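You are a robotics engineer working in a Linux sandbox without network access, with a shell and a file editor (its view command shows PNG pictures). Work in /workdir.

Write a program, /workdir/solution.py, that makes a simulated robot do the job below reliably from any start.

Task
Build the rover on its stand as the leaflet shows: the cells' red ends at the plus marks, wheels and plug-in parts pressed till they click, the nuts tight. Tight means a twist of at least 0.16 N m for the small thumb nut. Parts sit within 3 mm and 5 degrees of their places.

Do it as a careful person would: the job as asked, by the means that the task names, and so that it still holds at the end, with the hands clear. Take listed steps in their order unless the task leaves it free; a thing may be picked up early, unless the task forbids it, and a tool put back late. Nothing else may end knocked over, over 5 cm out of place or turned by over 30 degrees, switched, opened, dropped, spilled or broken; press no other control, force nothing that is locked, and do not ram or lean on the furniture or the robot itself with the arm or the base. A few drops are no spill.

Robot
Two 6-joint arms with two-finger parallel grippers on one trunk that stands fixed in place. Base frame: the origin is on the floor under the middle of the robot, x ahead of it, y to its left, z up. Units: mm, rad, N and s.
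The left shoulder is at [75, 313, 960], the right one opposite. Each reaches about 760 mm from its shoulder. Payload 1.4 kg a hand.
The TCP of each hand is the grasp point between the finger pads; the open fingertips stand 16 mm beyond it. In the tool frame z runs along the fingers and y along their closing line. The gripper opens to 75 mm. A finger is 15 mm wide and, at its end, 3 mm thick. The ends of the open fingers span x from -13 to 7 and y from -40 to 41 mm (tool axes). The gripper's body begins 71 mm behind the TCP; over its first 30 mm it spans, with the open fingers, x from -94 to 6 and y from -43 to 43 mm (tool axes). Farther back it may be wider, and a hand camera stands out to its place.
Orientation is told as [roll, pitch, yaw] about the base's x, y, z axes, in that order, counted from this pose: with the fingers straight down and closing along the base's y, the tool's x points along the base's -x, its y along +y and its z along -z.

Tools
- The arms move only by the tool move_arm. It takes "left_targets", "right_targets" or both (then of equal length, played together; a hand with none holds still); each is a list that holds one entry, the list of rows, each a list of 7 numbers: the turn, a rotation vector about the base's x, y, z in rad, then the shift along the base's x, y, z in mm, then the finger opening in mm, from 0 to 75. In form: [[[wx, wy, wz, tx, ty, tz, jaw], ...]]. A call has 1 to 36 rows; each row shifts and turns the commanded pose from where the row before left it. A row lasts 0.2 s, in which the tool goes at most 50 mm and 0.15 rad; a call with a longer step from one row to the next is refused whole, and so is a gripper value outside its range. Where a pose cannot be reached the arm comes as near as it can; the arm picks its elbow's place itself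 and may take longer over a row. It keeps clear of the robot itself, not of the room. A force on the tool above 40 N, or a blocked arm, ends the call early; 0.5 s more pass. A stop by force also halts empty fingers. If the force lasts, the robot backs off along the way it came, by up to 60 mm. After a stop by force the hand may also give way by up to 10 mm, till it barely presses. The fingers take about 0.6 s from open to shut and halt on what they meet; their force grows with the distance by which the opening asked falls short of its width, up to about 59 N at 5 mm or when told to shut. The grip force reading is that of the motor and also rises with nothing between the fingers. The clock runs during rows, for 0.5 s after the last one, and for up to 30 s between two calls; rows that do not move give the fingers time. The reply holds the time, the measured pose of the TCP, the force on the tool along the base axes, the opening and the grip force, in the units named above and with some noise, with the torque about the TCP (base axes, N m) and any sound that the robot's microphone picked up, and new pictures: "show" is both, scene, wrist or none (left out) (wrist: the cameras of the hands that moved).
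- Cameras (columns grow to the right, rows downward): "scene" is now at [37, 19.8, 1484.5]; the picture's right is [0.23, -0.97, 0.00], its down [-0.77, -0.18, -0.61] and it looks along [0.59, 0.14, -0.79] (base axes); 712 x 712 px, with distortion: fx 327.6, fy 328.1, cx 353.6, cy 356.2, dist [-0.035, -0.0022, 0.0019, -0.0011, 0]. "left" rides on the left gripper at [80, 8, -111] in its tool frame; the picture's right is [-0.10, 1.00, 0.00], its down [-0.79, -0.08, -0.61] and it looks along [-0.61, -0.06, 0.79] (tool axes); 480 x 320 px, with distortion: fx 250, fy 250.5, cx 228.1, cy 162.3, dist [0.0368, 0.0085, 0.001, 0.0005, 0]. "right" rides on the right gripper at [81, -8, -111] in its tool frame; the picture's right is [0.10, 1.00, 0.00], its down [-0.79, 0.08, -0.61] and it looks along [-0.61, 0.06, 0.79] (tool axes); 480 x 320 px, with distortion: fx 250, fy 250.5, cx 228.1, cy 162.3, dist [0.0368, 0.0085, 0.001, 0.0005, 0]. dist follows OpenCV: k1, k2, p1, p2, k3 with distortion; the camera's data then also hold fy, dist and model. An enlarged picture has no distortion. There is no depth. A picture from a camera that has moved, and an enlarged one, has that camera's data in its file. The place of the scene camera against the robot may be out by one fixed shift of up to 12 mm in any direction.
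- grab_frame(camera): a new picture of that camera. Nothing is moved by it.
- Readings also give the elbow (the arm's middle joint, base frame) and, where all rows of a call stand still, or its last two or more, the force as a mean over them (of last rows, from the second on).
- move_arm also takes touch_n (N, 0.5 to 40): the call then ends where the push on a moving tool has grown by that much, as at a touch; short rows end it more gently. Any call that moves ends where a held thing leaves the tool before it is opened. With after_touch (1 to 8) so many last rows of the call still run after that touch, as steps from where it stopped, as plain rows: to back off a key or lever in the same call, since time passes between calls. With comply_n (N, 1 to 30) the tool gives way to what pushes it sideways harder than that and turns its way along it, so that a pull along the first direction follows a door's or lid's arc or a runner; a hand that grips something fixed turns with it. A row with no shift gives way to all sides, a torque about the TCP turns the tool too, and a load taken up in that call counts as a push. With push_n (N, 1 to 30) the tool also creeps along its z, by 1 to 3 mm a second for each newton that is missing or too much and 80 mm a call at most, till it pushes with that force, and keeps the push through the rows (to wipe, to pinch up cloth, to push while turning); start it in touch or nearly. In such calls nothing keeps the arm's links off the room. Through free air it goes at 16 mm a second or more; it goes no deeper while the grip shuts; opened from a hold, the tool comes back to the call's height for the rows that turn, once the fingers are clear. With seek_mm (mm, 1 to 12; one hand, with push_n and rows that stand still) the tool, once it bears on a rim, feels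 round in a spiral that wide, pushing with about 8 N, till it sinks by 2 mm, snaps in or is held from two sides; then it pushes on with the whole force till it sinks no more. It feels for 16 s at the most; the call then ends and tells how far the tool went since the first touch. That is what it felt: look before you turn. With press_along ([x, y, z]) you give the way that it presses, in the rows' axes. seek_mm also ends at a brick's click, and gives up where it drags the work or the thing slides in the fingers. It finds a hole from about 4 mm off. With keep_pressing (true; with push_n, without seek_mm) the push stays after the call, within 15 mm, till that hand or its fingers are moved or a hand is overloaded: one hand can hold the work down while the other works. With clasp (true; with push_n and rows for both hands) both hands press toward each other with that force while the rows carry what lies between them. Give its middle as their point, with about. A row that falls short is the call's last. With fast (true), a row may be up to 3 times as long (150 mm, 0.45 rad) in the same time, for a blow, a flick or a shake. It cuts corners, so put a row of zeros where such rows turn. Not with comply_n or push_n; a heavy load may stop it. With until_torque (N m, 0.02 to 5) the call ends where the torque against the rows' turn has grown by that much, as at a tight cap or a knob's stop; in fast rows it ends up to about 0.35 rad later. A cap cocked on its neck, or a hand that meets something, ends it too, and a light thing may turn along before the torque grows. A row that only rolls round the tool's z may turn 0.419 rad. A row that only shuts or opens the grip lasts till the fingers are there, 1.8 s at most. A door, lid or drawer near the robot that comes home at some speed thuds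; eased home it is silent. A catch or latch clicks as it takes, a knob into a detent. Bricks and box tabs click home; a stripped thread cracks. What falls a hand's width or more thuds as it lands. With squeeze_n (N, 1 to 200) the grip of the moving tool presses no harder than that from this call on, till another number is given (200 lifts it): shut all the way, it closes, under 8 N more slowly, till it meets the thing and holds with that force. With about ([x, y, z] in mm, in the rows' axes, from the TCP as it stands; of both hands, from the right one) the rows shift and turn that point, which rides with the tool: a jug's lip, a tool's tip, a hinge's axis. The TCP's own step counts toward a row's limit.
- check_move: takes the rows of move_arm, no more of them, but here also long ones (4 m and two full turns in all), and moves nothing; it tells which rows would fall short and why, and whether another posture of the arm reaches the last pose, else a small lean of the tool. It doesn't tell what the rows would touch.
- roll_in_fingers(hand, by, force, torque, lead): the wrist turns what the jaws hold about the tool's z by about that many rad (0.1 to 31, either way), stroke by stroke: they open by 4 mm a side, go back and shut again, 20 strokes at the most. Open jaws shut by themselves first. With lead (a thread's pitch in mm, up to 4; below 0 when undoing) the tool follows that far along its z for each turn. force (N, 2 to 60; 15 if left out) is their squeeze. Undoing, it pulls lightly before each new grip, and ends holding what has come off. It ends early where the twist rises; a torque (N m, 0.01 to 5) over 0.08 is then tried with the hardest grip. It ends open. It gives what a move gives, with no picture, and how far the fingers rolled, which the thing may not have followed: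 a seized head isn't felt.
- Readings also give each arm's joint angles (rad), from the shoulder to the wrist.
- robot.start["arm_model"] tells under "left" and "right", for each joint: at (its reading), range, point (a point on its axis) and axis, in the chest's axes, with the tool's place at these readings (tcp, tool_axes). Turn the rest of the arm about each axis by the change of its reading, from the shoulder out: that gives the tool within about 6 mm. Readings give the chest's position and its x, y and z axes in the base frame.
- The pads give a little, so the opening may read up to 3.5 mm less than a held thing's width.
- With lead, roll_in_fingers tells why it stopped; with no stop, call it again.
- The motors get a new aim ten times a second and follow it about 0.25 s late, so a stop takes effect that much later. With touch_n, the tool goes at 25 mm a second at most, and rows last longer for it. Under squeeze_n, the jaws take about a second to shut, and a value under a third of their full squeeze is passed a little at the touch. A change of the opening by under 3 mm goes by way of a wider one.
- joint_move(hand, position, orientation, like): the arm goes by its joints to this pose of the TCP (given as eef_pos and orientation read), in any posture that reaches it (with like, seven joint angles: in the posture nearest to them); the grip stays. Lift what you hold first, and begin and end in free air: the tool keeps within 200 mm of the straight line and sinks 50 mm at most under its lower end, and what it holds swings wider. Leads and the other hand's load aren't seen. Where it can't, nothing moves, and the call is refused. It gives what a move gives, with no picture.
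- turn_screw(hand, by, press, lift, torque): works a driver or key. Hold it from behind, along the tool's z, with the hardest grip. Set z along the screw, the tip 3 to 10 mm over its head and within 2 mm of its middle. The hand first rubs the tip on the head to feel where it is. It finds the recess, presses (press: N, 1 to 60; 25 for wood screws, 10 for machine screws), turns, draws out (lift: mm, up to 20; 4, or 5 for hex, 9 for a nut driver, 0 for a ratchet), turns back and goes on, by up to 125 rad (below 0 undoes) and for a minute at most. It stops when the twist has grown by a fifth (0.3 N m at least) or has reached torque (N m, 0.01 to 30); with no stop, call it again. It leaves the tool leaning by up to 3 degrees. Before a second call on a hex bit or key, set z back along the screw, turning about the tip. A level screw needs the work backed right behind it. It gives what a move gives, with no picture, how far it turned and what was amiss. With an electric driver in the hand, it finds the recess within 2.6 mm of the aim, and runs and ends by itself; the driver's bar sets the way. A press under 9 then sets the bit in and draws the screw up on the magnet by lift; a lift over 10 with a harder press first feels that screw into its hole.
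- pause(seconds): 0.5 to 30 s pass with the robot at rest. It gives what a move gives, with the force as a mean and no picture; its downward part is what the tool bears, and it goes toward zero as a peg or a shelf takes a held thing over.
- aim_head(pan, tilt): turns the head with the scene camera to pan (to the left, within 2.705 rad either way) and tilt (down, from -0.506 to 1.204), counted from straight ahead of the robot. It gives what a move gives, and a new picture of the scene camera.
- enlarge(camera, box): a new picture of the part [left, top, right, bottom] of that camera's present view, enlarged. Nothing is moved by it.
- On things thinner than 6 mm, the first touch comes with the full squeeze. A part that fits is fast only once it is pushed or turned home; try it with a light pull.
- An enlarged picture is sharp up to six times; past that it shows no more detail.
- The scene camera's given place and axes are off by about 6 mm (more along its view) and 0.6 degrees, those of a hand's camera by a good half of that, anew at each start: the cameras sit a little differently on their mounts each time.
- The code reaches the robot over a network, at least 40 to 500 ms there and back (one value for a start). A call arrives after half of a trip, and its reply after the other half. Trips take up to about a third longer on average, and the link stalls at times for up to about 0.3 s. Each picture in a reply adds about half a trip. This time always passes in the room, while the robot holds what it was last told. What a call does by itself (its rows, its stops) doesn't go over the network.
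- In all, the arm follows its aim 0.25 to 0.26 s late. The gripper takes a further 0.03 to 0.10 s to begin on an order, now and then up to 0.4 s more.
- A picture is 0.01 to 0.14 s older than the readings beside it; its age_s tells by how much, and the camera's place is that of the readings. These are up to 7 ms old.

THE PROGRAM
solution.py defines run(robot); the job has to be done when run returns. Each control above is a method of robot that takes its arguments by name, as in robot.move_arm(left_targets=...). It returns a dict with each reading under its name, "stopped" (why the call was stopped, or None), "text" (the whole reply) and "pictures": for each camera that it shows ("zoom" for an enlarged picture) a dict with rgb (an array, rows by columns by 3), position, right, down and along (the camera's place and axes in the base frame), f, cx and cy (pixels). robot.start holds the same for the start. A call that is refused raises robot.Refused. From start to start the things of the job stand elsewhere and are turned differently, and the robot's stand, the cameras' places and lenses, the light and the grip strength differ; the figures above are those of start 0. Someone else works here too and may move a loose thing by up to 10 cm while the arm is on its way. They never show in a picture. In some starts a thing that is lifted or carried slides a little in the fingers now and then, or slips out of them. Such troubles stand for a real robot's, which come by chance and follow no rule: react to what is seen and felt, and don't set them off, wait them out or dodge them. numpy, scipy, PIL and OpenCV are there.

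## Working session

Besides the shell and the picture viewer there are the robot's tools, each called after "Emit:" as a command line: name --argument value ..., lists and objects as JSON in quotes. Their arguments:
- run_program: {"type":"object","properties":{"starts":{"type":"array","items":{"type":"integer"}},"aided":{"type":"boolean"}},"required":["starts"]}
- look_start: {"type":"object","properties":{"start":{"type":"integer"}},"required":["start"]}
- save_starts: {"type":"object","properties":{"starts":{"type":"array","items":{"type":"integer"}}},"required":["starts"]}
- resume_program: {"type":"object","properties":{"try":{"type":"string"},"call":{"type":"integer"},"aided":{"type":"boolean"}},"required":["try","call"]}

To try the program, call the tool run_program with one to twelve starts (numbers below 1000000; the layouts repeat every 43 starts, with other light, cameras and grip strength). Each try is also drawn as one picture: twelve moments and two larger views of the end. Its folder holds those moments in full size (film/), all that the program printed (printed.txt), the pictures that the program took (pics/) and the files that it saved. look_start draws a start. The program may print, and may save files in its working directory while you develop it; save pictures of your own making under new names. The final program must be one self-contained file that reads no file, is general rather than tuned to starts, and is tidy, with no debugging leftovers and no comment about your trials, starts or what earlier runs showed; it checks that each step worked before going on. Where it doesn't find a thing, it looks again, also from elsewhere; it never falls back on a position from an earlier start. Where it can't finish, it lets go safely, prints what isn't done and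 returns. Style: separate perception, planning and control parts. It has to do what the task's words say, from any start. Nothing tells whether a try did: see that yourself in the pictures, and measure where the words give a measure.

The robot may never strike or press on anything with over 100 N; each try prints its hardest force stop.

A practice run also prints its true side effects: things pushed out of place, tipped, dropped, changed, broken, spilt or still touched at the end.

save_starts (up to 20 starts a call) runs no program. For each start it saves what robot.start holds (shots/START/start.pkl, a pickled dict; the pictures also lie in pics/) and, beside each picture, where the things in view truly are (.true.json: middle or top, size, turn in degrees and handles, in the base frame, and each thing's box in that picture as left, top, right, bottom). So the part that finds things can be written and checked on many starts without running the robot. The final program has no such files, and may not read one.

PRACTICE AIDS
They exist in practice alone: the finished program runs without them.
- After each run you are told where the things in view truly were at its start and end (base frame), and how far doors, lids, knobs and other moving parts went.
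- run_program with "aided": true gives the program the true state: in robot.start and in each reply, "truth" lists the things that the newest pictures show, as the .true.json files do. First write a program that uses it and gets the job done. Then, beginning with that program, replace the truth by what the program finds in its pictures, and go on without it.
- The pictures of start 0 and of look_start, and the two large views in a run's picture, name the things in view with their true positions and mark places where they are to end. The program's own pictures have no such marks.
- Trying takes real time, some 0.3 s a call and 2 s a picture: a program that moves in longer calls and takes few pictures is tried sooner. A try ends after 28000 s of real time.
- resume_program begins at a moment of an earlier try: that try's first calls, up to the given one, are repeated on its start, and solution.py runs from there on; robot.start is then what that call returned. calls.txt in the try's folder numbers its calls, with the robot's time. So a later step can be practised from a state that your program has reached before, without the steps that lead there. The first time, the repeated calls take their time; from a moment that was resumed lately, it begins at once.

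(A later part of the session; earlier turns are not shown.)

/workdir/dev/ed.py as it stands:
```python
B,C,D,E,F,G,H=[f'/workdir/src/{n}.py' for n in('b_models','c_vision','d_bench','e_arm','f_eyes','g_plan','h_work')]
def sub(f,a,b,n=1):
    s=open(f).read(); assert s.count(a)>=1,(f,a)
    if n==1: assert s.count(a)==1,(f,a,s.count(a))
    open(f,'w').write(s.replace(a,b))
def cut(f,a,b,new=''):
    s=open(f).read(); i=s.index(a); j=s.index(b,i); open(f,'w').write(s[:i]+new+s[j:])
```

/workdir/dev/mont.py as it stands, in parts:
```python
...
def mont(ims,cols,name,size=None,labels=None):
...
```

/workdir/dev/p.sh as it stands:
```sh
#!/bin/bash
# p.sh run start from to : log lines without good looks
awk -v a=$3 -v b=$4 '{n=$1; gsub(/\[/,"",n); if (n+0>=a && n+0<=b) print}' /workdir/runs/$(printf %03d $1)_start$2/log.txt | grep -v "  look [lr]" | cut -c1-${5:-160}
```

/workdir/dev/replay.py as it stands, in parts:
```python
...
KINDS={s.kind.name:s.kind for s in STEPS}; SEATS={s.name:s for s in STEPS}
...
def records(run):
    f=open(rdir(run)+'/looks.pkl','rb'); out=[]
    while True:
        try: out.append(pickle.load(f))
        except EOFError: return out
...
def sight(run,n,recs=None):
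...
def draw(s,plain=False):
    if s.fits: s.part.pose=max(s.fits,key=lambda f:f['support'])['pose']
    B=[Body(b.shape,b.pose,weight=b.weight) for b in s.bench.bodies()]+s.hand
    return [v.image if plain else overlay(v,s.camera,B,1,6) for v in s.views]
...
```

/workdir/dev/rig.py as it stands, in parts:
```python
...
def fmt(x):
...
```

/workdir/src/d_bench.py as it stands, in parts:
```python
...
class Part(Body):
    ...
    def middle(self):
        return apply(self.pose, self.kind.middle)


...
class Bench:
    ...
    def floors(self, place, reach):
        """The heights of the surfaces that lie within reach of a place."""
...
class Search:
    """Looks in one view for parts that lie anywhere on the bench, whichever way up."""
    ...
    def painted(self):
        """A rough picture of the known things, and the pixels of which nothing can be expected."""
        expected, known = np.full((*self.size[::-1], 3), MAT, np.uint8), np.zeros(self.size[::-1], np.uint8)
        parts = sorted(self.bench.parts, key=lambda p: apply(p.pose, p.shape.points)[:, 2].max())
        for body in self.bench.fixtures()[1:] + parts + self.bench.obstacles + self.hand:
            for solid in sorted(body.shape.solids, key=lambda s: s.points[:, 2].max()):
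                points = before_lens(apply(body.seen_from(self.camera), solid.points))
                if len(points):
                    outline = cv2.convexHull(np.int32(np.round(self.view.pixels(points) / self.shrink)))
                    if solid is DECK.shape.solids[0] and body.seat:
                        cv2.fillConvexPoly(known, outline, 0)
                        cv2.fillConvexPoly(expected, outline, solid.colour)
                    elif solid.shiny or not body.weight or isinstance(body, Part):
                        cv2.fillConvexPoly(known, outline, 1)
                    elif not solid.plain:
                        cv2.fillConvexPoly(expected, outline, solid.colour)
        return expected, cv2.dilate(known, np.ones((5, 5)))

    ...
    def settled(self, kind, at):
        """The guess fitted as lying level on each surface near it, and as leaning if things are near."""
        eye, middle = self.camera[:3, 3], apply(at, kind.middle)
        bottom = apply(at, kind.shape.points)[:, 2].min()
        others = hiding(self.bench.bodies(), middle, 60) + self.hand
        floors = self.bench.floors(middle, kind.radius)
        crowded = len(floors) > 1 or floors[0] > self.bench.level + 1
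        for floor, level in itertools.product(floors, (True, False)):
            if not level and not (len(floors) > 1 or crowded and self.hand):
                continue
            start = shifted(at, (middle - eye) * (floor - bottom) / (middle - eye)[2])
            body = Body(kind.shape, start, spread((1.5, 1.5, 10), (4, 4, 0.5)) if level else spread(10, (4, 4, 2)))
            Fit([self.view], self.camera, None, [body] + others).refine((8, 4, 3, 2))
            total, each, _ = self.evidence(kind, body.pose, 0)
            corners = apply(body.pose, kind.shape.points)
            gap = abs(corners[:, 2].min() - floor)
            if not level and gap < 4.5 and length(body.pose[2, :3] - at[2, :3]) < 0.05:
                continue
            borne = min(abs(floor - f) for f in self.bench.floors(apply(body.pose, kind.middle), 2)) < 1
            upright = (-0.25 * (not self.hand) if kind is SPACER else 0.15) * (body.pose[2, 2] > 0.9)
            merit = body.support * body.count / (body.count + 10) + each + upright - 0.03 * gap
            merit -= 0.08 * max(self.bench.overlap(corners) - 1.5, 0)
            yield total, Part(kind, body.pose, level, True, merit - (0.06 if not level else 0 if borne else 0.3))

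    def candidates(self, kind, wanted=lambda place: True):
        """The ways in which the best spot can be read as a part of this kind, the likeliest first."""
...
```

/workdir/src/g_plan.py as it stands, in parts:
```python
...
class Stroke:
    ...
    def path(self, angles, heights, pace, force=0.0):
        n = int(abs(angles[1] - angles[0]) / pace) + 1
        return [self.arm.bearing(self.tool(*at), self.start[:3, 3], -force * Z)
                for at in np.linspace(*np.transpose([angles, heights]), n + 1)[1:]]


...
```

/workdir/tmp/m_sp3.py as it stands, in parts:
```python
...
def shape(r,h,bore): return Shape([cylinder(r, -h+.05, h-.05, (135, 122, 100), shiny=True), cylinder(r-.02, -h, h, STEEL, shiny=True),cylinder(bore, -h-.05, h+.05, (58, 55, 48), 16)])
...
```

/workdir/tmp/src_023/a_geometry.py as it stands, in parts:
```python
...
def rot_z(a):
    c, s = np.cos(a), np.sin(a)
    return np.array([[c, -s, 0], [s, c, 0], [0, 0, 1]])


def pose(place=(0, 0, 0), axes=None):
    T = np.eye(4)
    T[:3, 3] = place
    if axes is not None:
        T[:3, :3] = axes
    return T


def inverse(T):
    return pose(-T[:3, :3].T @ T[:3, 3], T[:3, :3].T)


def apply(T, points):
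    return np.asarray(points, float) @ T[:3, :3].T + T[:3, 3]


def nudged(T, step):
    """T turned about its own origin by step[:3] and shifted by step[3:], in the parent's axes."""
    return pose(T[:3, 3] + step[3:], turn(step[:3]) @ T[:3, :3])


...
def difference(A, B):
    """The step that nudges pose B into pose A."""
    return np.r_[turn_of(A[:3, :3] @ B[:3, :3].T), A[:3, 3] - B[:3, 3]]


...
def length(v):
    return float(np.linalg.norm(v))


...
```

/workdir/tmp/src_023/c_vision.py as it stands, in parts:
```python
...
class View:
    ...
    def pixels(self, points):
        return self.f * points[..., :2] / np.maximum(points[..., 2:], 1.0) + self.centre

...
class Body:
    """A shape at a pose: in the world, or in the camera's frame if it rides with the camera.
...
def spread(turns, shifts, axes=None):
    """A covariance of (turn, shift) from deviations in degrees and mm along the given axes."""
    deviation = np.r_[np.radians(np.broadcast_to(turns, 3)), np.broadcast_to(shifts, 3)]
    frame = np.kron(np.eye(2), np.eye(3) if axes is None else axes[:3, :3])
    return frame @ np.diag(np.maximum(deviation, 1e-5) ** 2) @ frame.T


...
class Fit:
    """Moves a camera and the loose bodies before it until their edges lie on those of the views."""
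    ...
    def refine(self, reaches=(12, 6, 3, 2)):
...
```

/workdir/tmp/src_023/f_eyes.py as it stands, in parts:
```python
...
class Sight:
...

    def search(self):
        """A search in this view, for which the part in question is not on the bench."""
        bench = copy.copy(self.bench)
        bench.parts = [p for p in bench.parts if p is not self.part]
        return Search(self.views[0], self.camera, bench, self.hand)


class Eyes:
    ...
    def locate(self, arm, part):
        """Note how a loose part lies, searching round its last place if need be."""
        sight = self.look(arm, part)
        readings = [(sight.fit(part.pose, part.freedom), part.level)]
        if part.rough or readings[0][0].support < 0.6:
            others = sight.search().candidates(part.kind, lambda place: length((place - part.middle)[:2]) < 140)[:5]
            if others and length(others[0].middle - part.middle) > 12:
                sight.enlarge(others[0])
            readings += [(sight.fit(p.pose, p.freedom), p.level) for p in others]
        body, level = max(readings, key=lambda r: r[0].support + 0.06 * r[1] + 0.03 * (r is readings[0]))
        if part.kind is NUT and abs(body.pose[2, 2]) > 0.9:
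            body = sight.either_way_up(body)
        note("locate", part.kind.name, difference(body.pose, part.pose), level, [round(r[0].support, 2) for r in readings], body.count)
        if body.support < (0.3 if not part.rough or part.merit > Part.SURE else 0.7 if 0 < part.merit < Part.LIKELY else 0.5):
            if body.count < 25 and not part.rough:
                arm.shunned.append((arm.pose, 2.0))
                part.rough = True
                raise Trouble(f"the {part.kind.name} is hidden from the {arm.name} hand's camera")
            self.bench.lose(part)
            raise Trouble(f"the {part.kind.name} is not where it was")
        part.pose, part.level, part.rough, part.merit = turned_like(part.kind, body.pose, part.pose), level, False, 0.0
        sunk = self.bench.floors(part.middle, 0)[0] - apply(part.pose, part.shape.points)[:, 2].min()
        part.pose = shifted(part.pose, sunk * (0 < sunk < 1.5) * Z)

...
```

View /workdir/tmp/ov.png

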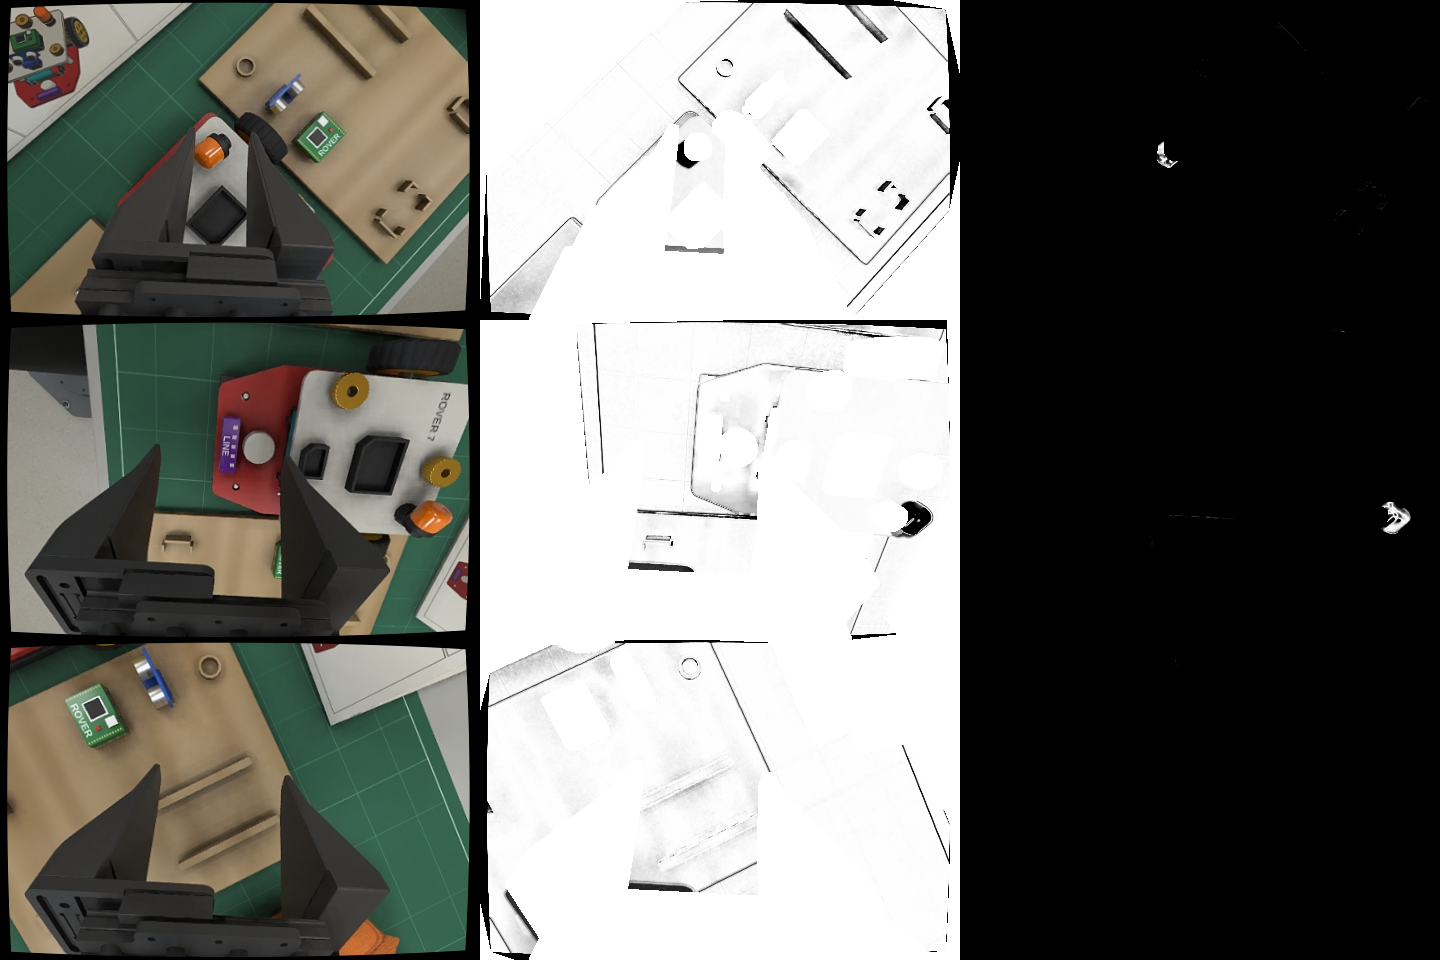

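```bash
cd /workdir && cat > tmp/e3.py <<'EOF'
import sys; sys.path.insert(0,'dev')
from ed import *
sub(D,'''                    if solid is DECK.shape.solids[0] and body.seat:
''','''                    if body.shape is DECK.shape and body.seat:
''')
sub(F,'''    def search(self):
''','''    def toppled(self):
        """The part's body, fitted as having been tipped in one way after another."""
        tips = [np.r_[rot_z(way) @ X * angle, 5 * angle * Z] for way in np.arange(8) * np.pi / 4 for angle in (0.35, 0.8)]
        return [self.fit(nudged(self.part.pose, tip), spread(10, 3), (16, 8, 4)) for tip in tips]

    def search(self):
''')
sub(F,'''            readings += [(sight.fit(p.pose, p.freedom), p.level) for p in others]
''','''            readings += [(sight.fit(p.pose, p.freedom), p.level) for p in others]
        if max(body.support for body, _ in readings) < 0.55:
            readings += [(body, False) for body in sight.toppled() if body.support > 0.65 and body.count > 40]
''')
EOF
python3 tmp/e3.py; cat > tmp/t_top.py <<'EOF'
import sys,re,time; sys.path[:0]=['/workdir/dev','/workdir/src']
from replay import *
ims=[];L=[]
for a in sys.argv[1:]:
    run,n=a.split(':'); s=sight(run,int(n)); t=time.time(); s.part.pose=s.fits[0]['start']
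    B=sorted(s.toppled(),key=lambda b:-b.support)
    print(a,s.part.kind.name,[(round(b.support,2),b.count) for b in B[:5]],fmt(difference(B[0].pose,s.part.pose)),round(time.time()-t,1))
    s.fits=[]; s.part.pose=B[0].pose; ims+=draw(s)[-1:]; L+=[a]
mont(ims,3,'tmp/ov.png',(480,320),L)
EOF
python3 tmp/t_top.py 23/22:893 23/97:693 23/97:707 23/97:745 23/25:826 23/25:840 23/23:575 23/22:928 23/22:933
```

```text
23/22:893 beacon [(np.float64(0.52), 120), (np.float64(0.45), 101), (np.float64(0.37), 112), (np.float64(0.19), 117), (np.float64(0.16), 88)] <-55.9 3.7 -1.5 | 1.0 -5.3 4.6> 0.8
23/97:693 distance sensor [(np.float64(0.8), 140), (np.float64(0.39), 172), (np.float64(0.38), 181), (np.float64(0.35), 212), (np.float64(0.34), 102)] <25.9 -1.5 13.7 | -1.0 2.2 2.7> 1.4
23/97:707 distance sensor [(np.float64(0.64), 572), (np.float64(0.51), 585), (np.float64(0.46), 587), (np.float64(0.37), 567), (np.float64(0.33), 551)] <21.9 -0.4 12.2 | -2.2 8.2 3.4> 1.2
23/97:745 distance sensor [(np.float64(0.43), 533), (np.float64(0.4), 580), (np.float64(0.39), 542), (np.float64(0.37), 565), (np.float64(0.35), 526)] <11.8 4.4 -9.1 | -0.0 1.5 0.7> 1.1
23/25:826 spacer [(np.float64(0.59), 151), (np.float64(0.55), 107), (np.float64(0.52), 95), (np.float64(0.47), 108), (np.float64(0.44), 167)] <-29.0 41.7 -3.3 | 1.3 -0.6 3.8> 0.5
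23/25:840 spacer [(np.float64(0.6), 124), (np.float64(0.59), 85), (np.float64(0.55), 115), (np.float64(0.52), 133), (np.float64(0.51), 154)] <7.6 15.1 0.5 | -0.0 2.3 1.5> 0.5
23/23:575 nut [(np.float64(0.04), 155), (np.float64(0.03), 147), (np.float64(0.03), 128), (np.float64(0.03), 151), (np.float64(0.02), 123)] <16.0 -12.9 0.4 | -0.5 -0.0 1.6> 0.6
23/22:928 beacon [(np.float64(0.24), 111), (np.float64(0.21), 105), (np.float64(0.2), 103), (np.float64(0.11), 95), (np.float64(0.11), 111)] <32.0 33.2 0.4 | -0.8 2.8 3.7> 0.5
23/22:933 beacon [(np.float64(0.09), 112), (np.float64(0.08), 96), (np.float64(0.07), 102), (np.float64(0.06), 111), (np.float64(0.06), 106)] <46.0 -2.1 -0.9 | -0.9 -0.4 4.3> 0.5
```

View /workdir/tmp/ov.png

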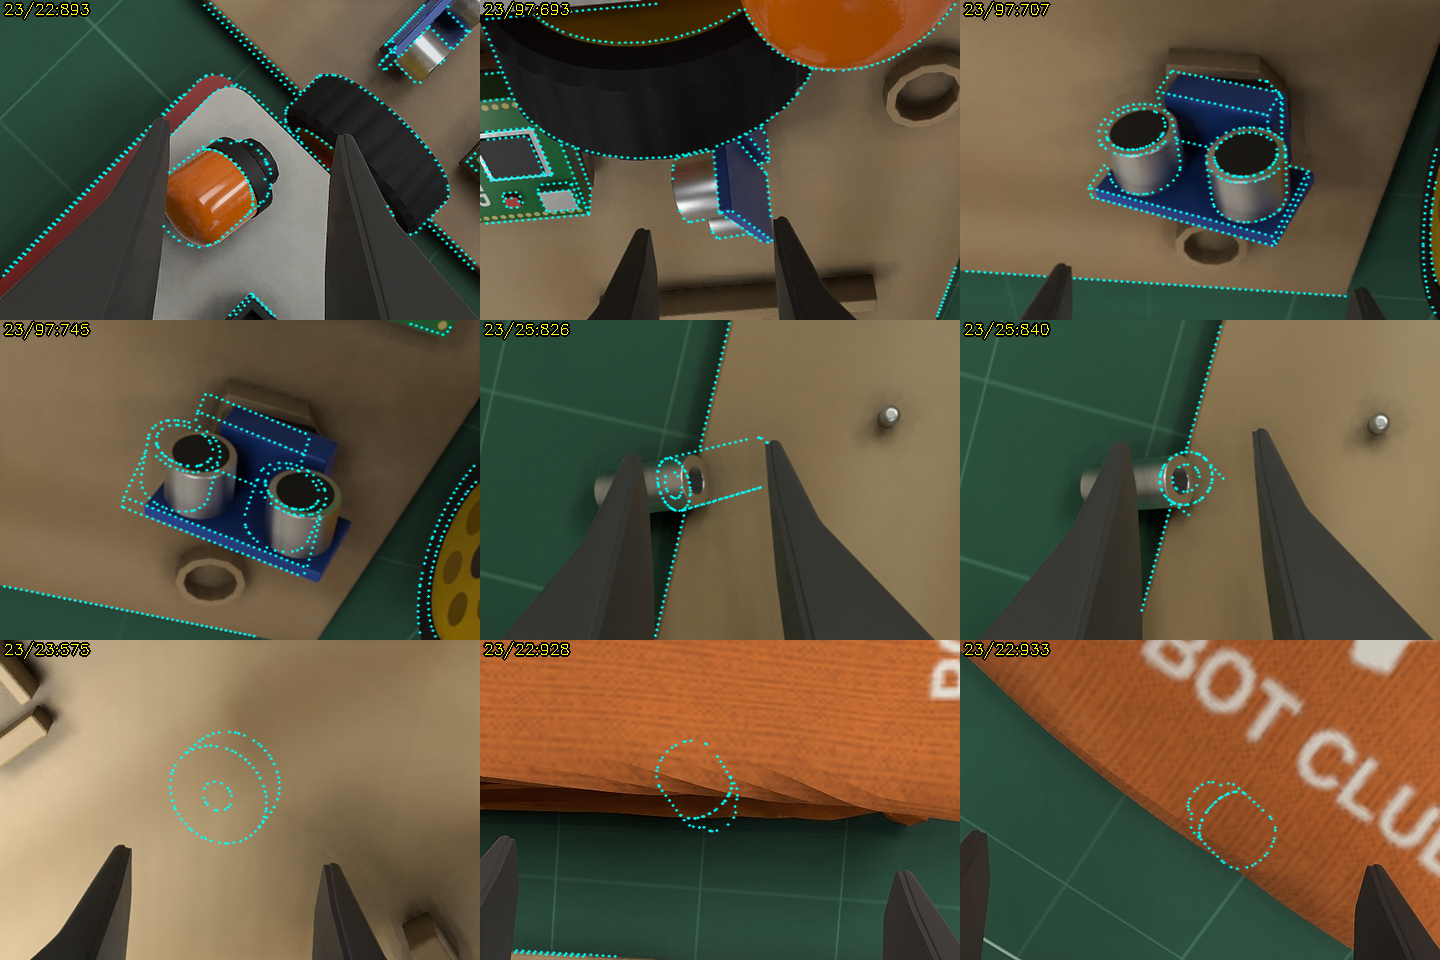

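```bash
cd /workdir && cat > tmp/e4.py <<'EOF'
import sys; sys.path.insert(0,'dev')
from ed import *
sub(F,'''        return [self.fit(nudged(self.part.pose, tip), spread(10, 3), (16, 8, 4)) for tip in tips]
''','''        bodies = [self.fit(nudged(self.part.pose, tip), spread(10, 3), (16, 8, 4)) for tip in tips]
        for keep in (5, 3):
            bodies = [self.fit(b.pose, spread(10, 4)) for b in sorted(bodies, key=lambda b: -b.support)[:keep]]
        return bodies
''')
EOF
python3 tmp/e4.py; python3 tmp/t_top.py 23/22:893 23/97:693 23/97:707 23/97:745 23/25:826 23/25:840 23/23:575 23/22:928 23/22:933 | sed 's/np.float64//g'; dev/p.sh 23 25 815 945 140 | grep -vE "hold|ready|down|grasped|lifted"
```

```text
23/22:893 beacon [((0.86), 128), ((0.58), 93), ((0.36), 120)] <-68.2 6.9 -2.7 | -0.7 -8.5 3.0> 1.4
23/97:693 distance sensor [((0.84), 144), ((0.36), 84), ((0.34), 210)] <25.9 -1.5 13.6 | -1.0 3.1 3.3> 2.3
23/97:707 distance sensor [((0.88), 614), ((0.88), 614), ((0.87), 617)] <25.4 -1.8 15.9 | -2.9 10.4 5.0> 1.7
23/97:745 distance sensor [((0.86), 560), ((0.85), 560), ((0.4), 585)] <22.7 5.5 2.2 | -2.1 10.5 4.1> 1.6
23/25:826 spacer [((0.58), 100), ((0.58), 100), ((0.55), 159)] <3.1 -53.4 0.9 | -3.9 0.2 1.4> 0.7
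23/25:840 spacer [((0.71), 118), ((0.53), 127), ((0.52), 157)] <-13.8 36.5 -0.3 | -3.8 -2.0 1.6> 0.7
23/23:575 nut [((0.03), 148), ((0.03), 154), ((0.01), 146)] <23.7 1.8 0.3 | 0.8 -1.7 2.2> 0.9
23/22:928 beacon [((0.27), 108), ((0.21), 108), ((0.17), 107)] <31.1 4.8 0.9 | 1.2 2.7 1.7> 0.7
23/22:933 beacon [((0.12), 109), ((0.11), 111), ((0.05), 102)] <48.2 5.5 2.5 | -4.0 -0.8 4.9> 0.7
817 seen <0.2 -0.1 -0.1 | 0.1 -0.1 -0.0>
821 left <0.2 0.2 -0.0 | 0.0 -0.2 0.1> 0.97 124
821 === left spacer OK t 1195 cpu 65 real 1890
821 carry right spacer left cost 2.7 w13 +12 +8 (36, -2, 83, 0.09) (37, 0, 86, 0.14) from [641. 244. 754.]
826 locate spacer <0.7 0.0 0.0 | -0.6 -0.4 -0.4> False [0.27] 116
826 !! right spacer: the spacer is not where it was
835 found spacer [641.6 244.8 754.1] 1.00 False 1.11
835 carry right spacer left cost 2.7 w13 +12 +8 (36, -5, 81, 0.17) (37, 0, 86, 0.13) from [642. 245. 754.]
840 locate spacer <-0.4 0.0 -0.0 | 0.6 -0.1 0.2> False [0.42] 115
840 !! right spacer: the spacer is not where it was
851 doubted spacer [538.5 76.5 753.8] 1.00 True 1.02
854 doubted spacer [505.2 513.6 746.2] 0.00 True 0.72
868 doubted spacer [713.7 118.7 753.8] 1.00 True 0.74
880 locate spacer <0.5 -0.0 -0.0 | -0.1 0.2 0.0> True [0.39 0.34 0.41] 113
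885 locate spacer <-6.3 90.5 17.8 | -54.4 132.6 -7.7> True [0.07 0.49 0.83 0.41] 153
885 carry right spacer left cost 17.4 w13 +8 +12 (30, -4, 22, 0.11) (30, 2, 22, 0.26) from [659. 251. 746.] -> [393. 214. 756.]
891 locate spacer <0.1 -0.2 0.4 | -0.3 -1.4 0.0> True [0.52 0.60 0.36] 111
894 locate spacer <-0.0 0.0 1.2 | -0.8 -0.7 -0.0> True [0.65] 94
898 shut 11.60 12.60 <0.3 -0.2 0.1 | 0.2 -0.1 -0.8> <0.3 -0.1 0.0 | 0.2 0.1 -1.9>
904   slid? <-0.3 0.0 -0.1 | -0.0 0.3 -0.2> 0.30 <-14.8 1.9 0.2 | 0.3 -0.7 2.9> 0.46
914 left <0.8 -0.1 0.9 | -0.4 0.2 0.0> 0.65 187
914 carry right spacer left cost 5.9 w13 +12 +6 (37, 2, 15, 0.23) (52, 0, 74, 0.11) from [393. 214. 756.]
919 locate spacer <-0.2 0.0 -1.4 | 1.1 1.7 -0.3> True [0.70] 143
922 locate spacer <0.3 -0.0 1.4 | 0.9 2.1 0.1> True [0.64] 162
926 shut 11.00 12.60 <-0.1 0.2 0.3 | -0.3 -0.2 0.7> <-0.3 -0.1 0.2 | -0.3 -0.8 -0.4>
937 probe 0.79 <0.1 0.0 0.0 | 0.9 0.1 39.0> 39.50
938 felt <-0.3 0.8 -0.2 | -0.3 0.2 28.8>
941 seen <-0.2 0.0 -0.0 | 0.4 -0.1 0.7>
945 left <0.1 -0.1 -0.0 | 0.4 -0.2 0.3> 0.97 140
945 === right spacer OK t 1430 cpu 84 real 2162
945 carry deck right cost 1.0 w33 +12 +14 (22, 0, 74, 0.29) (22, 0, 74, 0.1) from [ 555. -277.  762.]
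```

```bash
cd /workdir && sed -i 's/if body.support > 0.65 and body.count > 40\]/if body.support > 0.75 and body.count > 40]/' src/f_eyes.py && cat > tmp/t_c.py <<'EOF'
import sys,re; sys.path[:0]=['/workdir/dev','/workdir/src']
from replay import *
run=sys.argv[1]; recs=records(run); kind=KINDS[sys.argv[2]]; lo,hi=int(sys.argv[3]),int(sys.argv[4]); at=np.array(eval(sys.argv[5])); ims=[];L=[]
for n in [r['n'] for r in recs if r['what']=='look' and lo<=r['n']<=hi]:
    s=sight(run,n,recs); s.bench.parts=[p for p in s.bench.parts if p.kind is not kind or p.seat]
    S=Search(s.views[0],s.camera,s.bench,s.hand); px=s.views[0].pixels(apply(inverse(s.camera),at))
    if not (20<px[0]<460 and 20<px[1]<300): continue
    c=S.candidates(kind,lambda p: length((p-at)[:2])<50)
    print(n,[(p.middle.round().tolist(),round(float(p.pose[2,2]),2),p.level,round(float(p.merit),2)) for p in c[:4]])
    x,y=np.clip(px.astype(int),[60,40],[420,280]); ims+=[cv2.resize(s.views[0].image[y-40:y+40,x-60:x+60],(480,320),interpolation=cv2.INTER_CUBIC)]; L+=[str(n)]
mont(ims,3,'tmp/ov.png',(480,320),L)
EOF
python3 tmp/t_c.py 23/25 spacer 820 890 "[657,250,746]"; grep -E "found|doubted" runs/023_start25/log.txt | head
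```

```text
826 []
840 []
851 [([653.0, 248.0, 754.0], 1.0, True, 0.84), ([654.0, 249.0, 754.0], 1.0, False, 0.8), ([649.0, 247.0, 764.0], 1.0, False, 0.77), ([648.0, 246.0, 764.0], 1.0, True, 0.78)]
859 [([665.0, 247.0, 746.0], 0.0, True, 1.08), ([664.0, 247.0, 746.0], 0.0, True, 1.03), ([655.0, 254.0, 756.0], -0.0, True, 0.75), ([655.0, 254.0, 756.0], 0.0, True, 0.72)]
879 []
884 [([656.0, 247.0, 754.0], 1.0, False, 0.86), ([659.0, 251.0, 746.0], -0.0, True, 0.74), ([657.0, 248.0, 754.0], 1.0, True, 0.77)]
890 [([637.0, 248.0, 754.0], 1.0, False, 0.99), ([624.0, 247.0, 763.0], 1.0, False, 0.71)]
11 found caster [375.7 78.8 752.8] 1.00 True 1.84
11 found spacer [585.0 251.6 763.8] 1.00 True 1.33
11 found spacer [690.8 264.1 753.8] 1.00 True 1.32
11 found spacer [641.1 244.4 754.2] 1.00 False 1.11
835 found spacer [641.6 244.8 754.1] 1.00 False 1.11
851 doubted spacer [538.5 76.5 753.8] 1.00 True 1.02
854 doubted spacer [505.2 513.6 746.2] 0.00 True 0.72
868 doubted spacer [713.7 118.7 753.8] 1.00 True 0.74
```

View /workdir/tmp/ov.png

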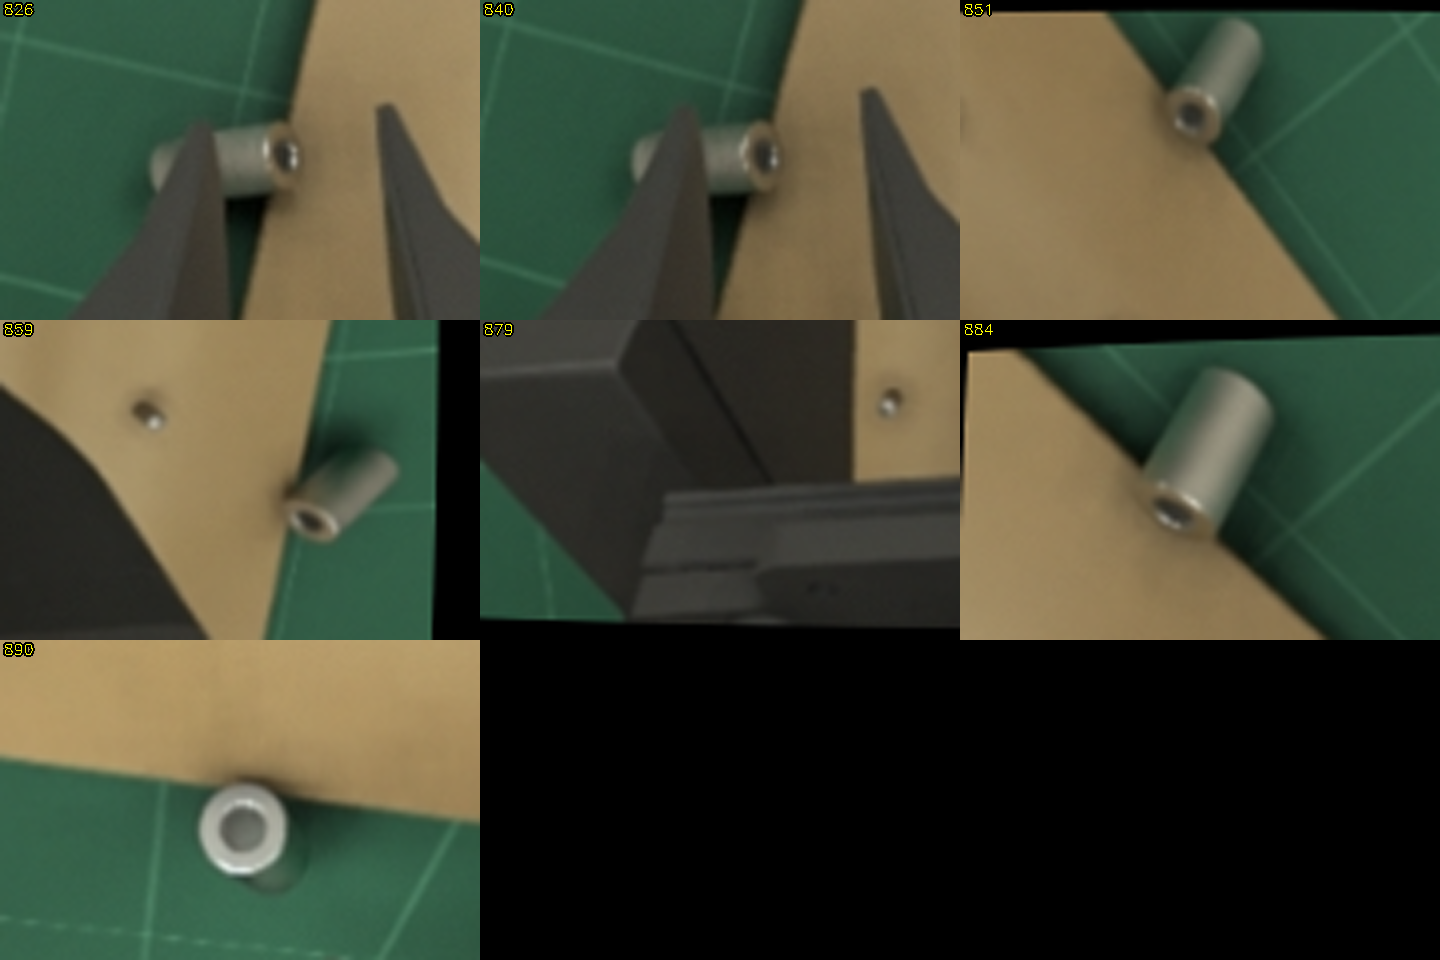

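```bash
cd /workdir && cat > tmp/e5.py <<'EOF'
import sys; sys.path.insert(0,'dev')
from ed import *
sub(D,'''            body = Body(kind.shape, start, spread((1.5, 1.5, 10), (4, 4, 0.5)) if level else spread(10, (4, 4, 2)))
            Fit([self.view], self.camera, None, [body] + others).refine((8, 4, 3, 2))
''','''            for _ in range(1 if level else 2):
                body = Body(kind.shape, start, spread((1.5, 1.5, 10), (4, 4, 0.5)) if level else spread(15, (4, 4, 2)))
                Fit([self.view], self.camera, None, [body] + others).refine((8, 4, 3, 2))
                start = body.pose
''')
sub(F,'''    def toppled(self):
        """The part's body, fitted as having been tipped in one way after another."""
''','''    def toppled(self, at):
        """The part's body, fitted as having been tipped from a pose in one way after another."""
''')
sub(F,"nudged(self.part.pose, tip)","nudged(at, tip)")
sub(F,'''        if max(body.support for body, _ in readings) < 0.55:
            readings += [(body, False) for body in sight.toppled() if body.support > 0.75 and body.count > 40]
        body, level = max(readings, key=lambda r: r[0].support + 0.06 * r[1] + 0.03 * (r is readings[0]))
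''','''        body, level = max(readings, key=lambda r: r[0].support + 0.06 * r[1] + 0.03 * (r is readings[0]))
        if body.support < (0.75 if len(self.bench.floors(apply(body.pose, part.kind.middle), part.kind.radius)) > 1 else 0.55):
            leaning = max(sight.toppled(body.pose), key=lambda b: b.support * (b.count > 40))
            if leaning.support > max(0.75, body.support + 0.12):
                body, level = leaning, False
''')
EOF
cp src/d_bench.py tmp/d_before.py; python3 tmp/e5.py; python3 tmp/t_c.py 23/25 spacer 820 890 "[657,250,746]"; sed -i 's/s.part.pose=s.fits\[0\]\[.start.\]/s.part.pose=max(s.fits,key=lambda f:f["support"])["pose"]/; s/s.toppled()/s.toppled(s.part.pose)/' tmp/t_top.py; python3 tmp/t_top.py 23/22:893 23/97:693 23/97:707 23/97:745 23/25:826 23/25:840 23/25:885 23/25:891 23/25:894| sed 's/np.float64//g'
```

```text
826 []
840 []
851 [([654.0, 249.0, 753.0], 1.0, False, 0.86), ([653.0, 248.0, 754.0], 1.0, True, 0.8), ([649.0, 247.0, 764.0], 1.0, True, 0.78), ([656.0, 249.0, 756.0], -0.25, False, 0.7)]
859 [([665.0, 247.0, 746.0], 0.0, True, 1.08), ([664.0, 247.0, 746.0], 0.0, True, 1.03), ([655.0, 253.0, 756.0], 0.06, False, 0.92), ([655.0, 254.0, 756.0], -0.0, True, 0.75)]
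879 []
884 [([655.0, 247.0, 754.0], 1.0, True, 0.85), ([653.0, 245.0, 763.0], 1.0, False, 0.83), ([658.0, 250.0, 756.0], -0.19, False, 0.79), ([656.0, 247.0, 754.0], 0.99, False, 0.8)]
890 [([642.0, 247.0, 754.0], 0.93, False, 1.16)]
23/22:893 beacon [((0.82), 129), ((0.48), 100), ((0.46), 98)] <-68.1 7.4 -2.0 | -0.7 -9.8 3.1> 1.1
23/97:693 distance sensor [((0.83), 142), ((0.46), 109), ((0.42), 130)] <26.0 -1.3 11.1 | -2.4 3.2 3.0> 1.9
23/97:707 distance sensor [((0.88), 614), ((0.88), 614), ((0.45), 583)] <24.3 -5.0 28.3 | -3.7 11.2 5.1> 1.6
23/97:745 distance sensor [((0.85), 561), ((0.85), 561), ((0.84), 562)] <11.7 -2.6 10.4 | -3.0 3.9 4.5> 1.5
23/25:826 spacer [((0.69), 154), ((0.63), 108), ((0.57), 89)] <-12.8 33.6 5.1 | 1.6 1.9 2.4> 0.7
23/25:840 spacer [((0.8), 109), ((0.54), 116), ((0.46), 85)] <-17.4 43.7 -0.2 | -4.3 -2.1 -2.0> 0.7
23/25:885 spacer [((0.93), 40), ((0.91), 44), ((0.9), 38)] <-2.3 30.4 3.6 | 0.1 -0.5 2.5> 0.4
23/25:891 spacer [((0.9), 143), ((0.9), 141), ((0.89), 139)] <-9.9 -24.1 2.3 | 17.0 -0.1 -6.1> 1.6
23/25:894 spacer [((0.88), 147), ((0.87), 168), ((0.85), 154)] <-31.7 23.8 -4.3 | 5.0 -1.3 2.9> 1.6
```

View /workdir/tmp/ov.png

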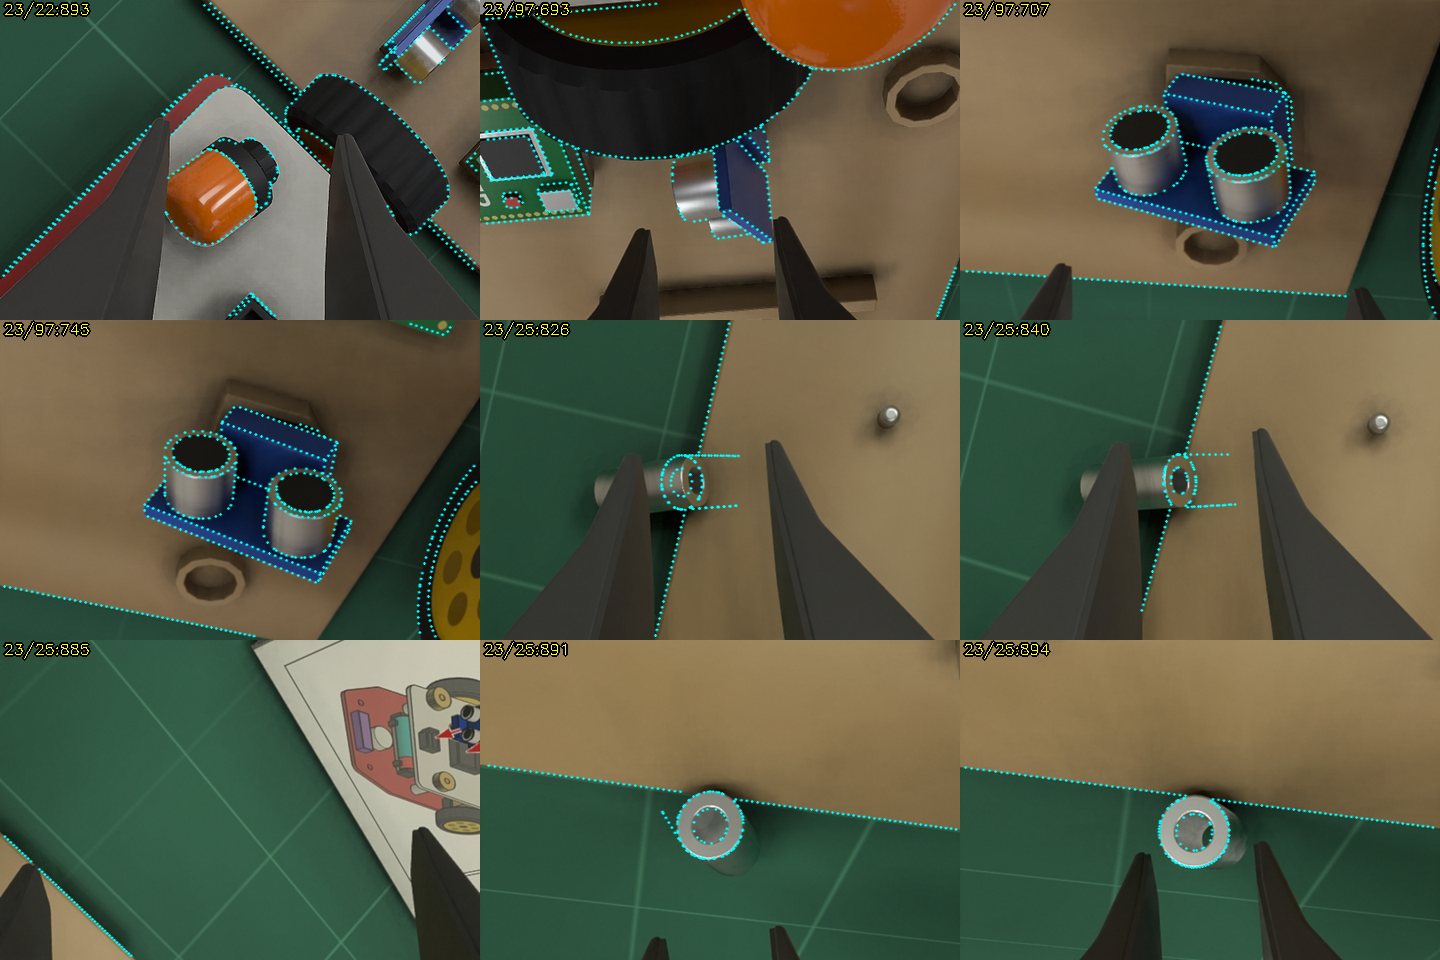

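```bash
cd /workdir && ls runs | tail -5 && wc -l src/*.py && grep -n "toppled" src/*.py
```

```text
023_start50
023_start58
023_start61
023_start62
023_start97
   155 src/a_geometry.py
   231 src/b_models.py
   335 src/c_vision.py
   462 src/d_bench.py
   289 src/e_arm.py
   237 src/f_eyes.py
   515 src/g_plan.py
   520 src/h_work.py
  2744 total
src/f_eyes.py:100:    def toppled(self, at):
src/f_eyes.py:165:            leaning = max(sight.toppled(body.pose), key=lambda b: b.support * (b.count > 40))
```

```bash
cd /workdir && diff tmp/d_before.py src/d_bench.py; cat tmp/e5.py
```

```text
424,425c424,427
<             body = Body(kind.shape, start, spread((1.5, 1.5, 10), (4, 4, 0.5)) if level else spread(10, (4, 4, 2)))
<             Fit([self.view], self.camera, None, [body] + others).refine((8, 4, 3, 2))
---
>             for _ in range(1 if level else 2):
>                 body = Body(kind.shape, start, spread((1.5, 1.5, 10), (4, 4, 0.5)) if level else spread(15, (4, 4, 2)))
>                 Fit([self.view], self.camera, None, [body] + others).refine((8, 4, 3, 2))
>                 start = body.pose
import sys; sys.path.insert(0,'dev')
from ed import *
sub(D,'''            body = Body(kind.shape, start, spread((1.5, 1.5, 10), (4, 4, 0.5)) if level else spread(10, (4, 4, 2)))
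            Fit([self.view], self.camera, None, [body] + others).refine((8, 4, 3, 2))
''','''            for _ in range(1 if level else 2):
                body = Body(kind.shape, start, spread((1.5, 1.5, 10), (4, 4, 0.5)) if level else spread(15, (4, 4, 2)))
                Fit([self.view], self.camera, None, [body] + others).refine((8, 4, 3, 2))
                start = body.pose
''')
sub(F,'''    def toppled(self):
        """The part's body, fitted as having been tipped in one way after another."""
''','''    def toppled(self, at):
        """The part's body, fitted as having been tipped from a pose in one way after another."""
''')
sub(F,"nudged(self.part.pose, tip)","nudged(at, tip)")
sub(F,'''        if max(body.support for body, _ in readings) < 0.55:
            readings += [(body, False) for body in sight.toppled() if body.support > 0.75 and body.count > 40]
        body, level = max(readings, key=lambda r: r[0].support + 0.06 * r[1] + 0.03 * (r is readings[0]))
''','''        body, level = max(readings, key=lambda r: r[0].support + 0.06 * r[1] + 0.03 * (r is readings[0]))
        if body.support < (0.75 if len(self.bench.floors(apply(body.pose, part.kind.middle), part.kind.radius)) > 1 else 0.55):
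            leaning = max(sight.toppled(body.pose), key=lambda b: b.support * (b.count > 40))
            if leaning.support > max(0.75, body.support + 0.12):
                body, level = leaning, False
''')
```

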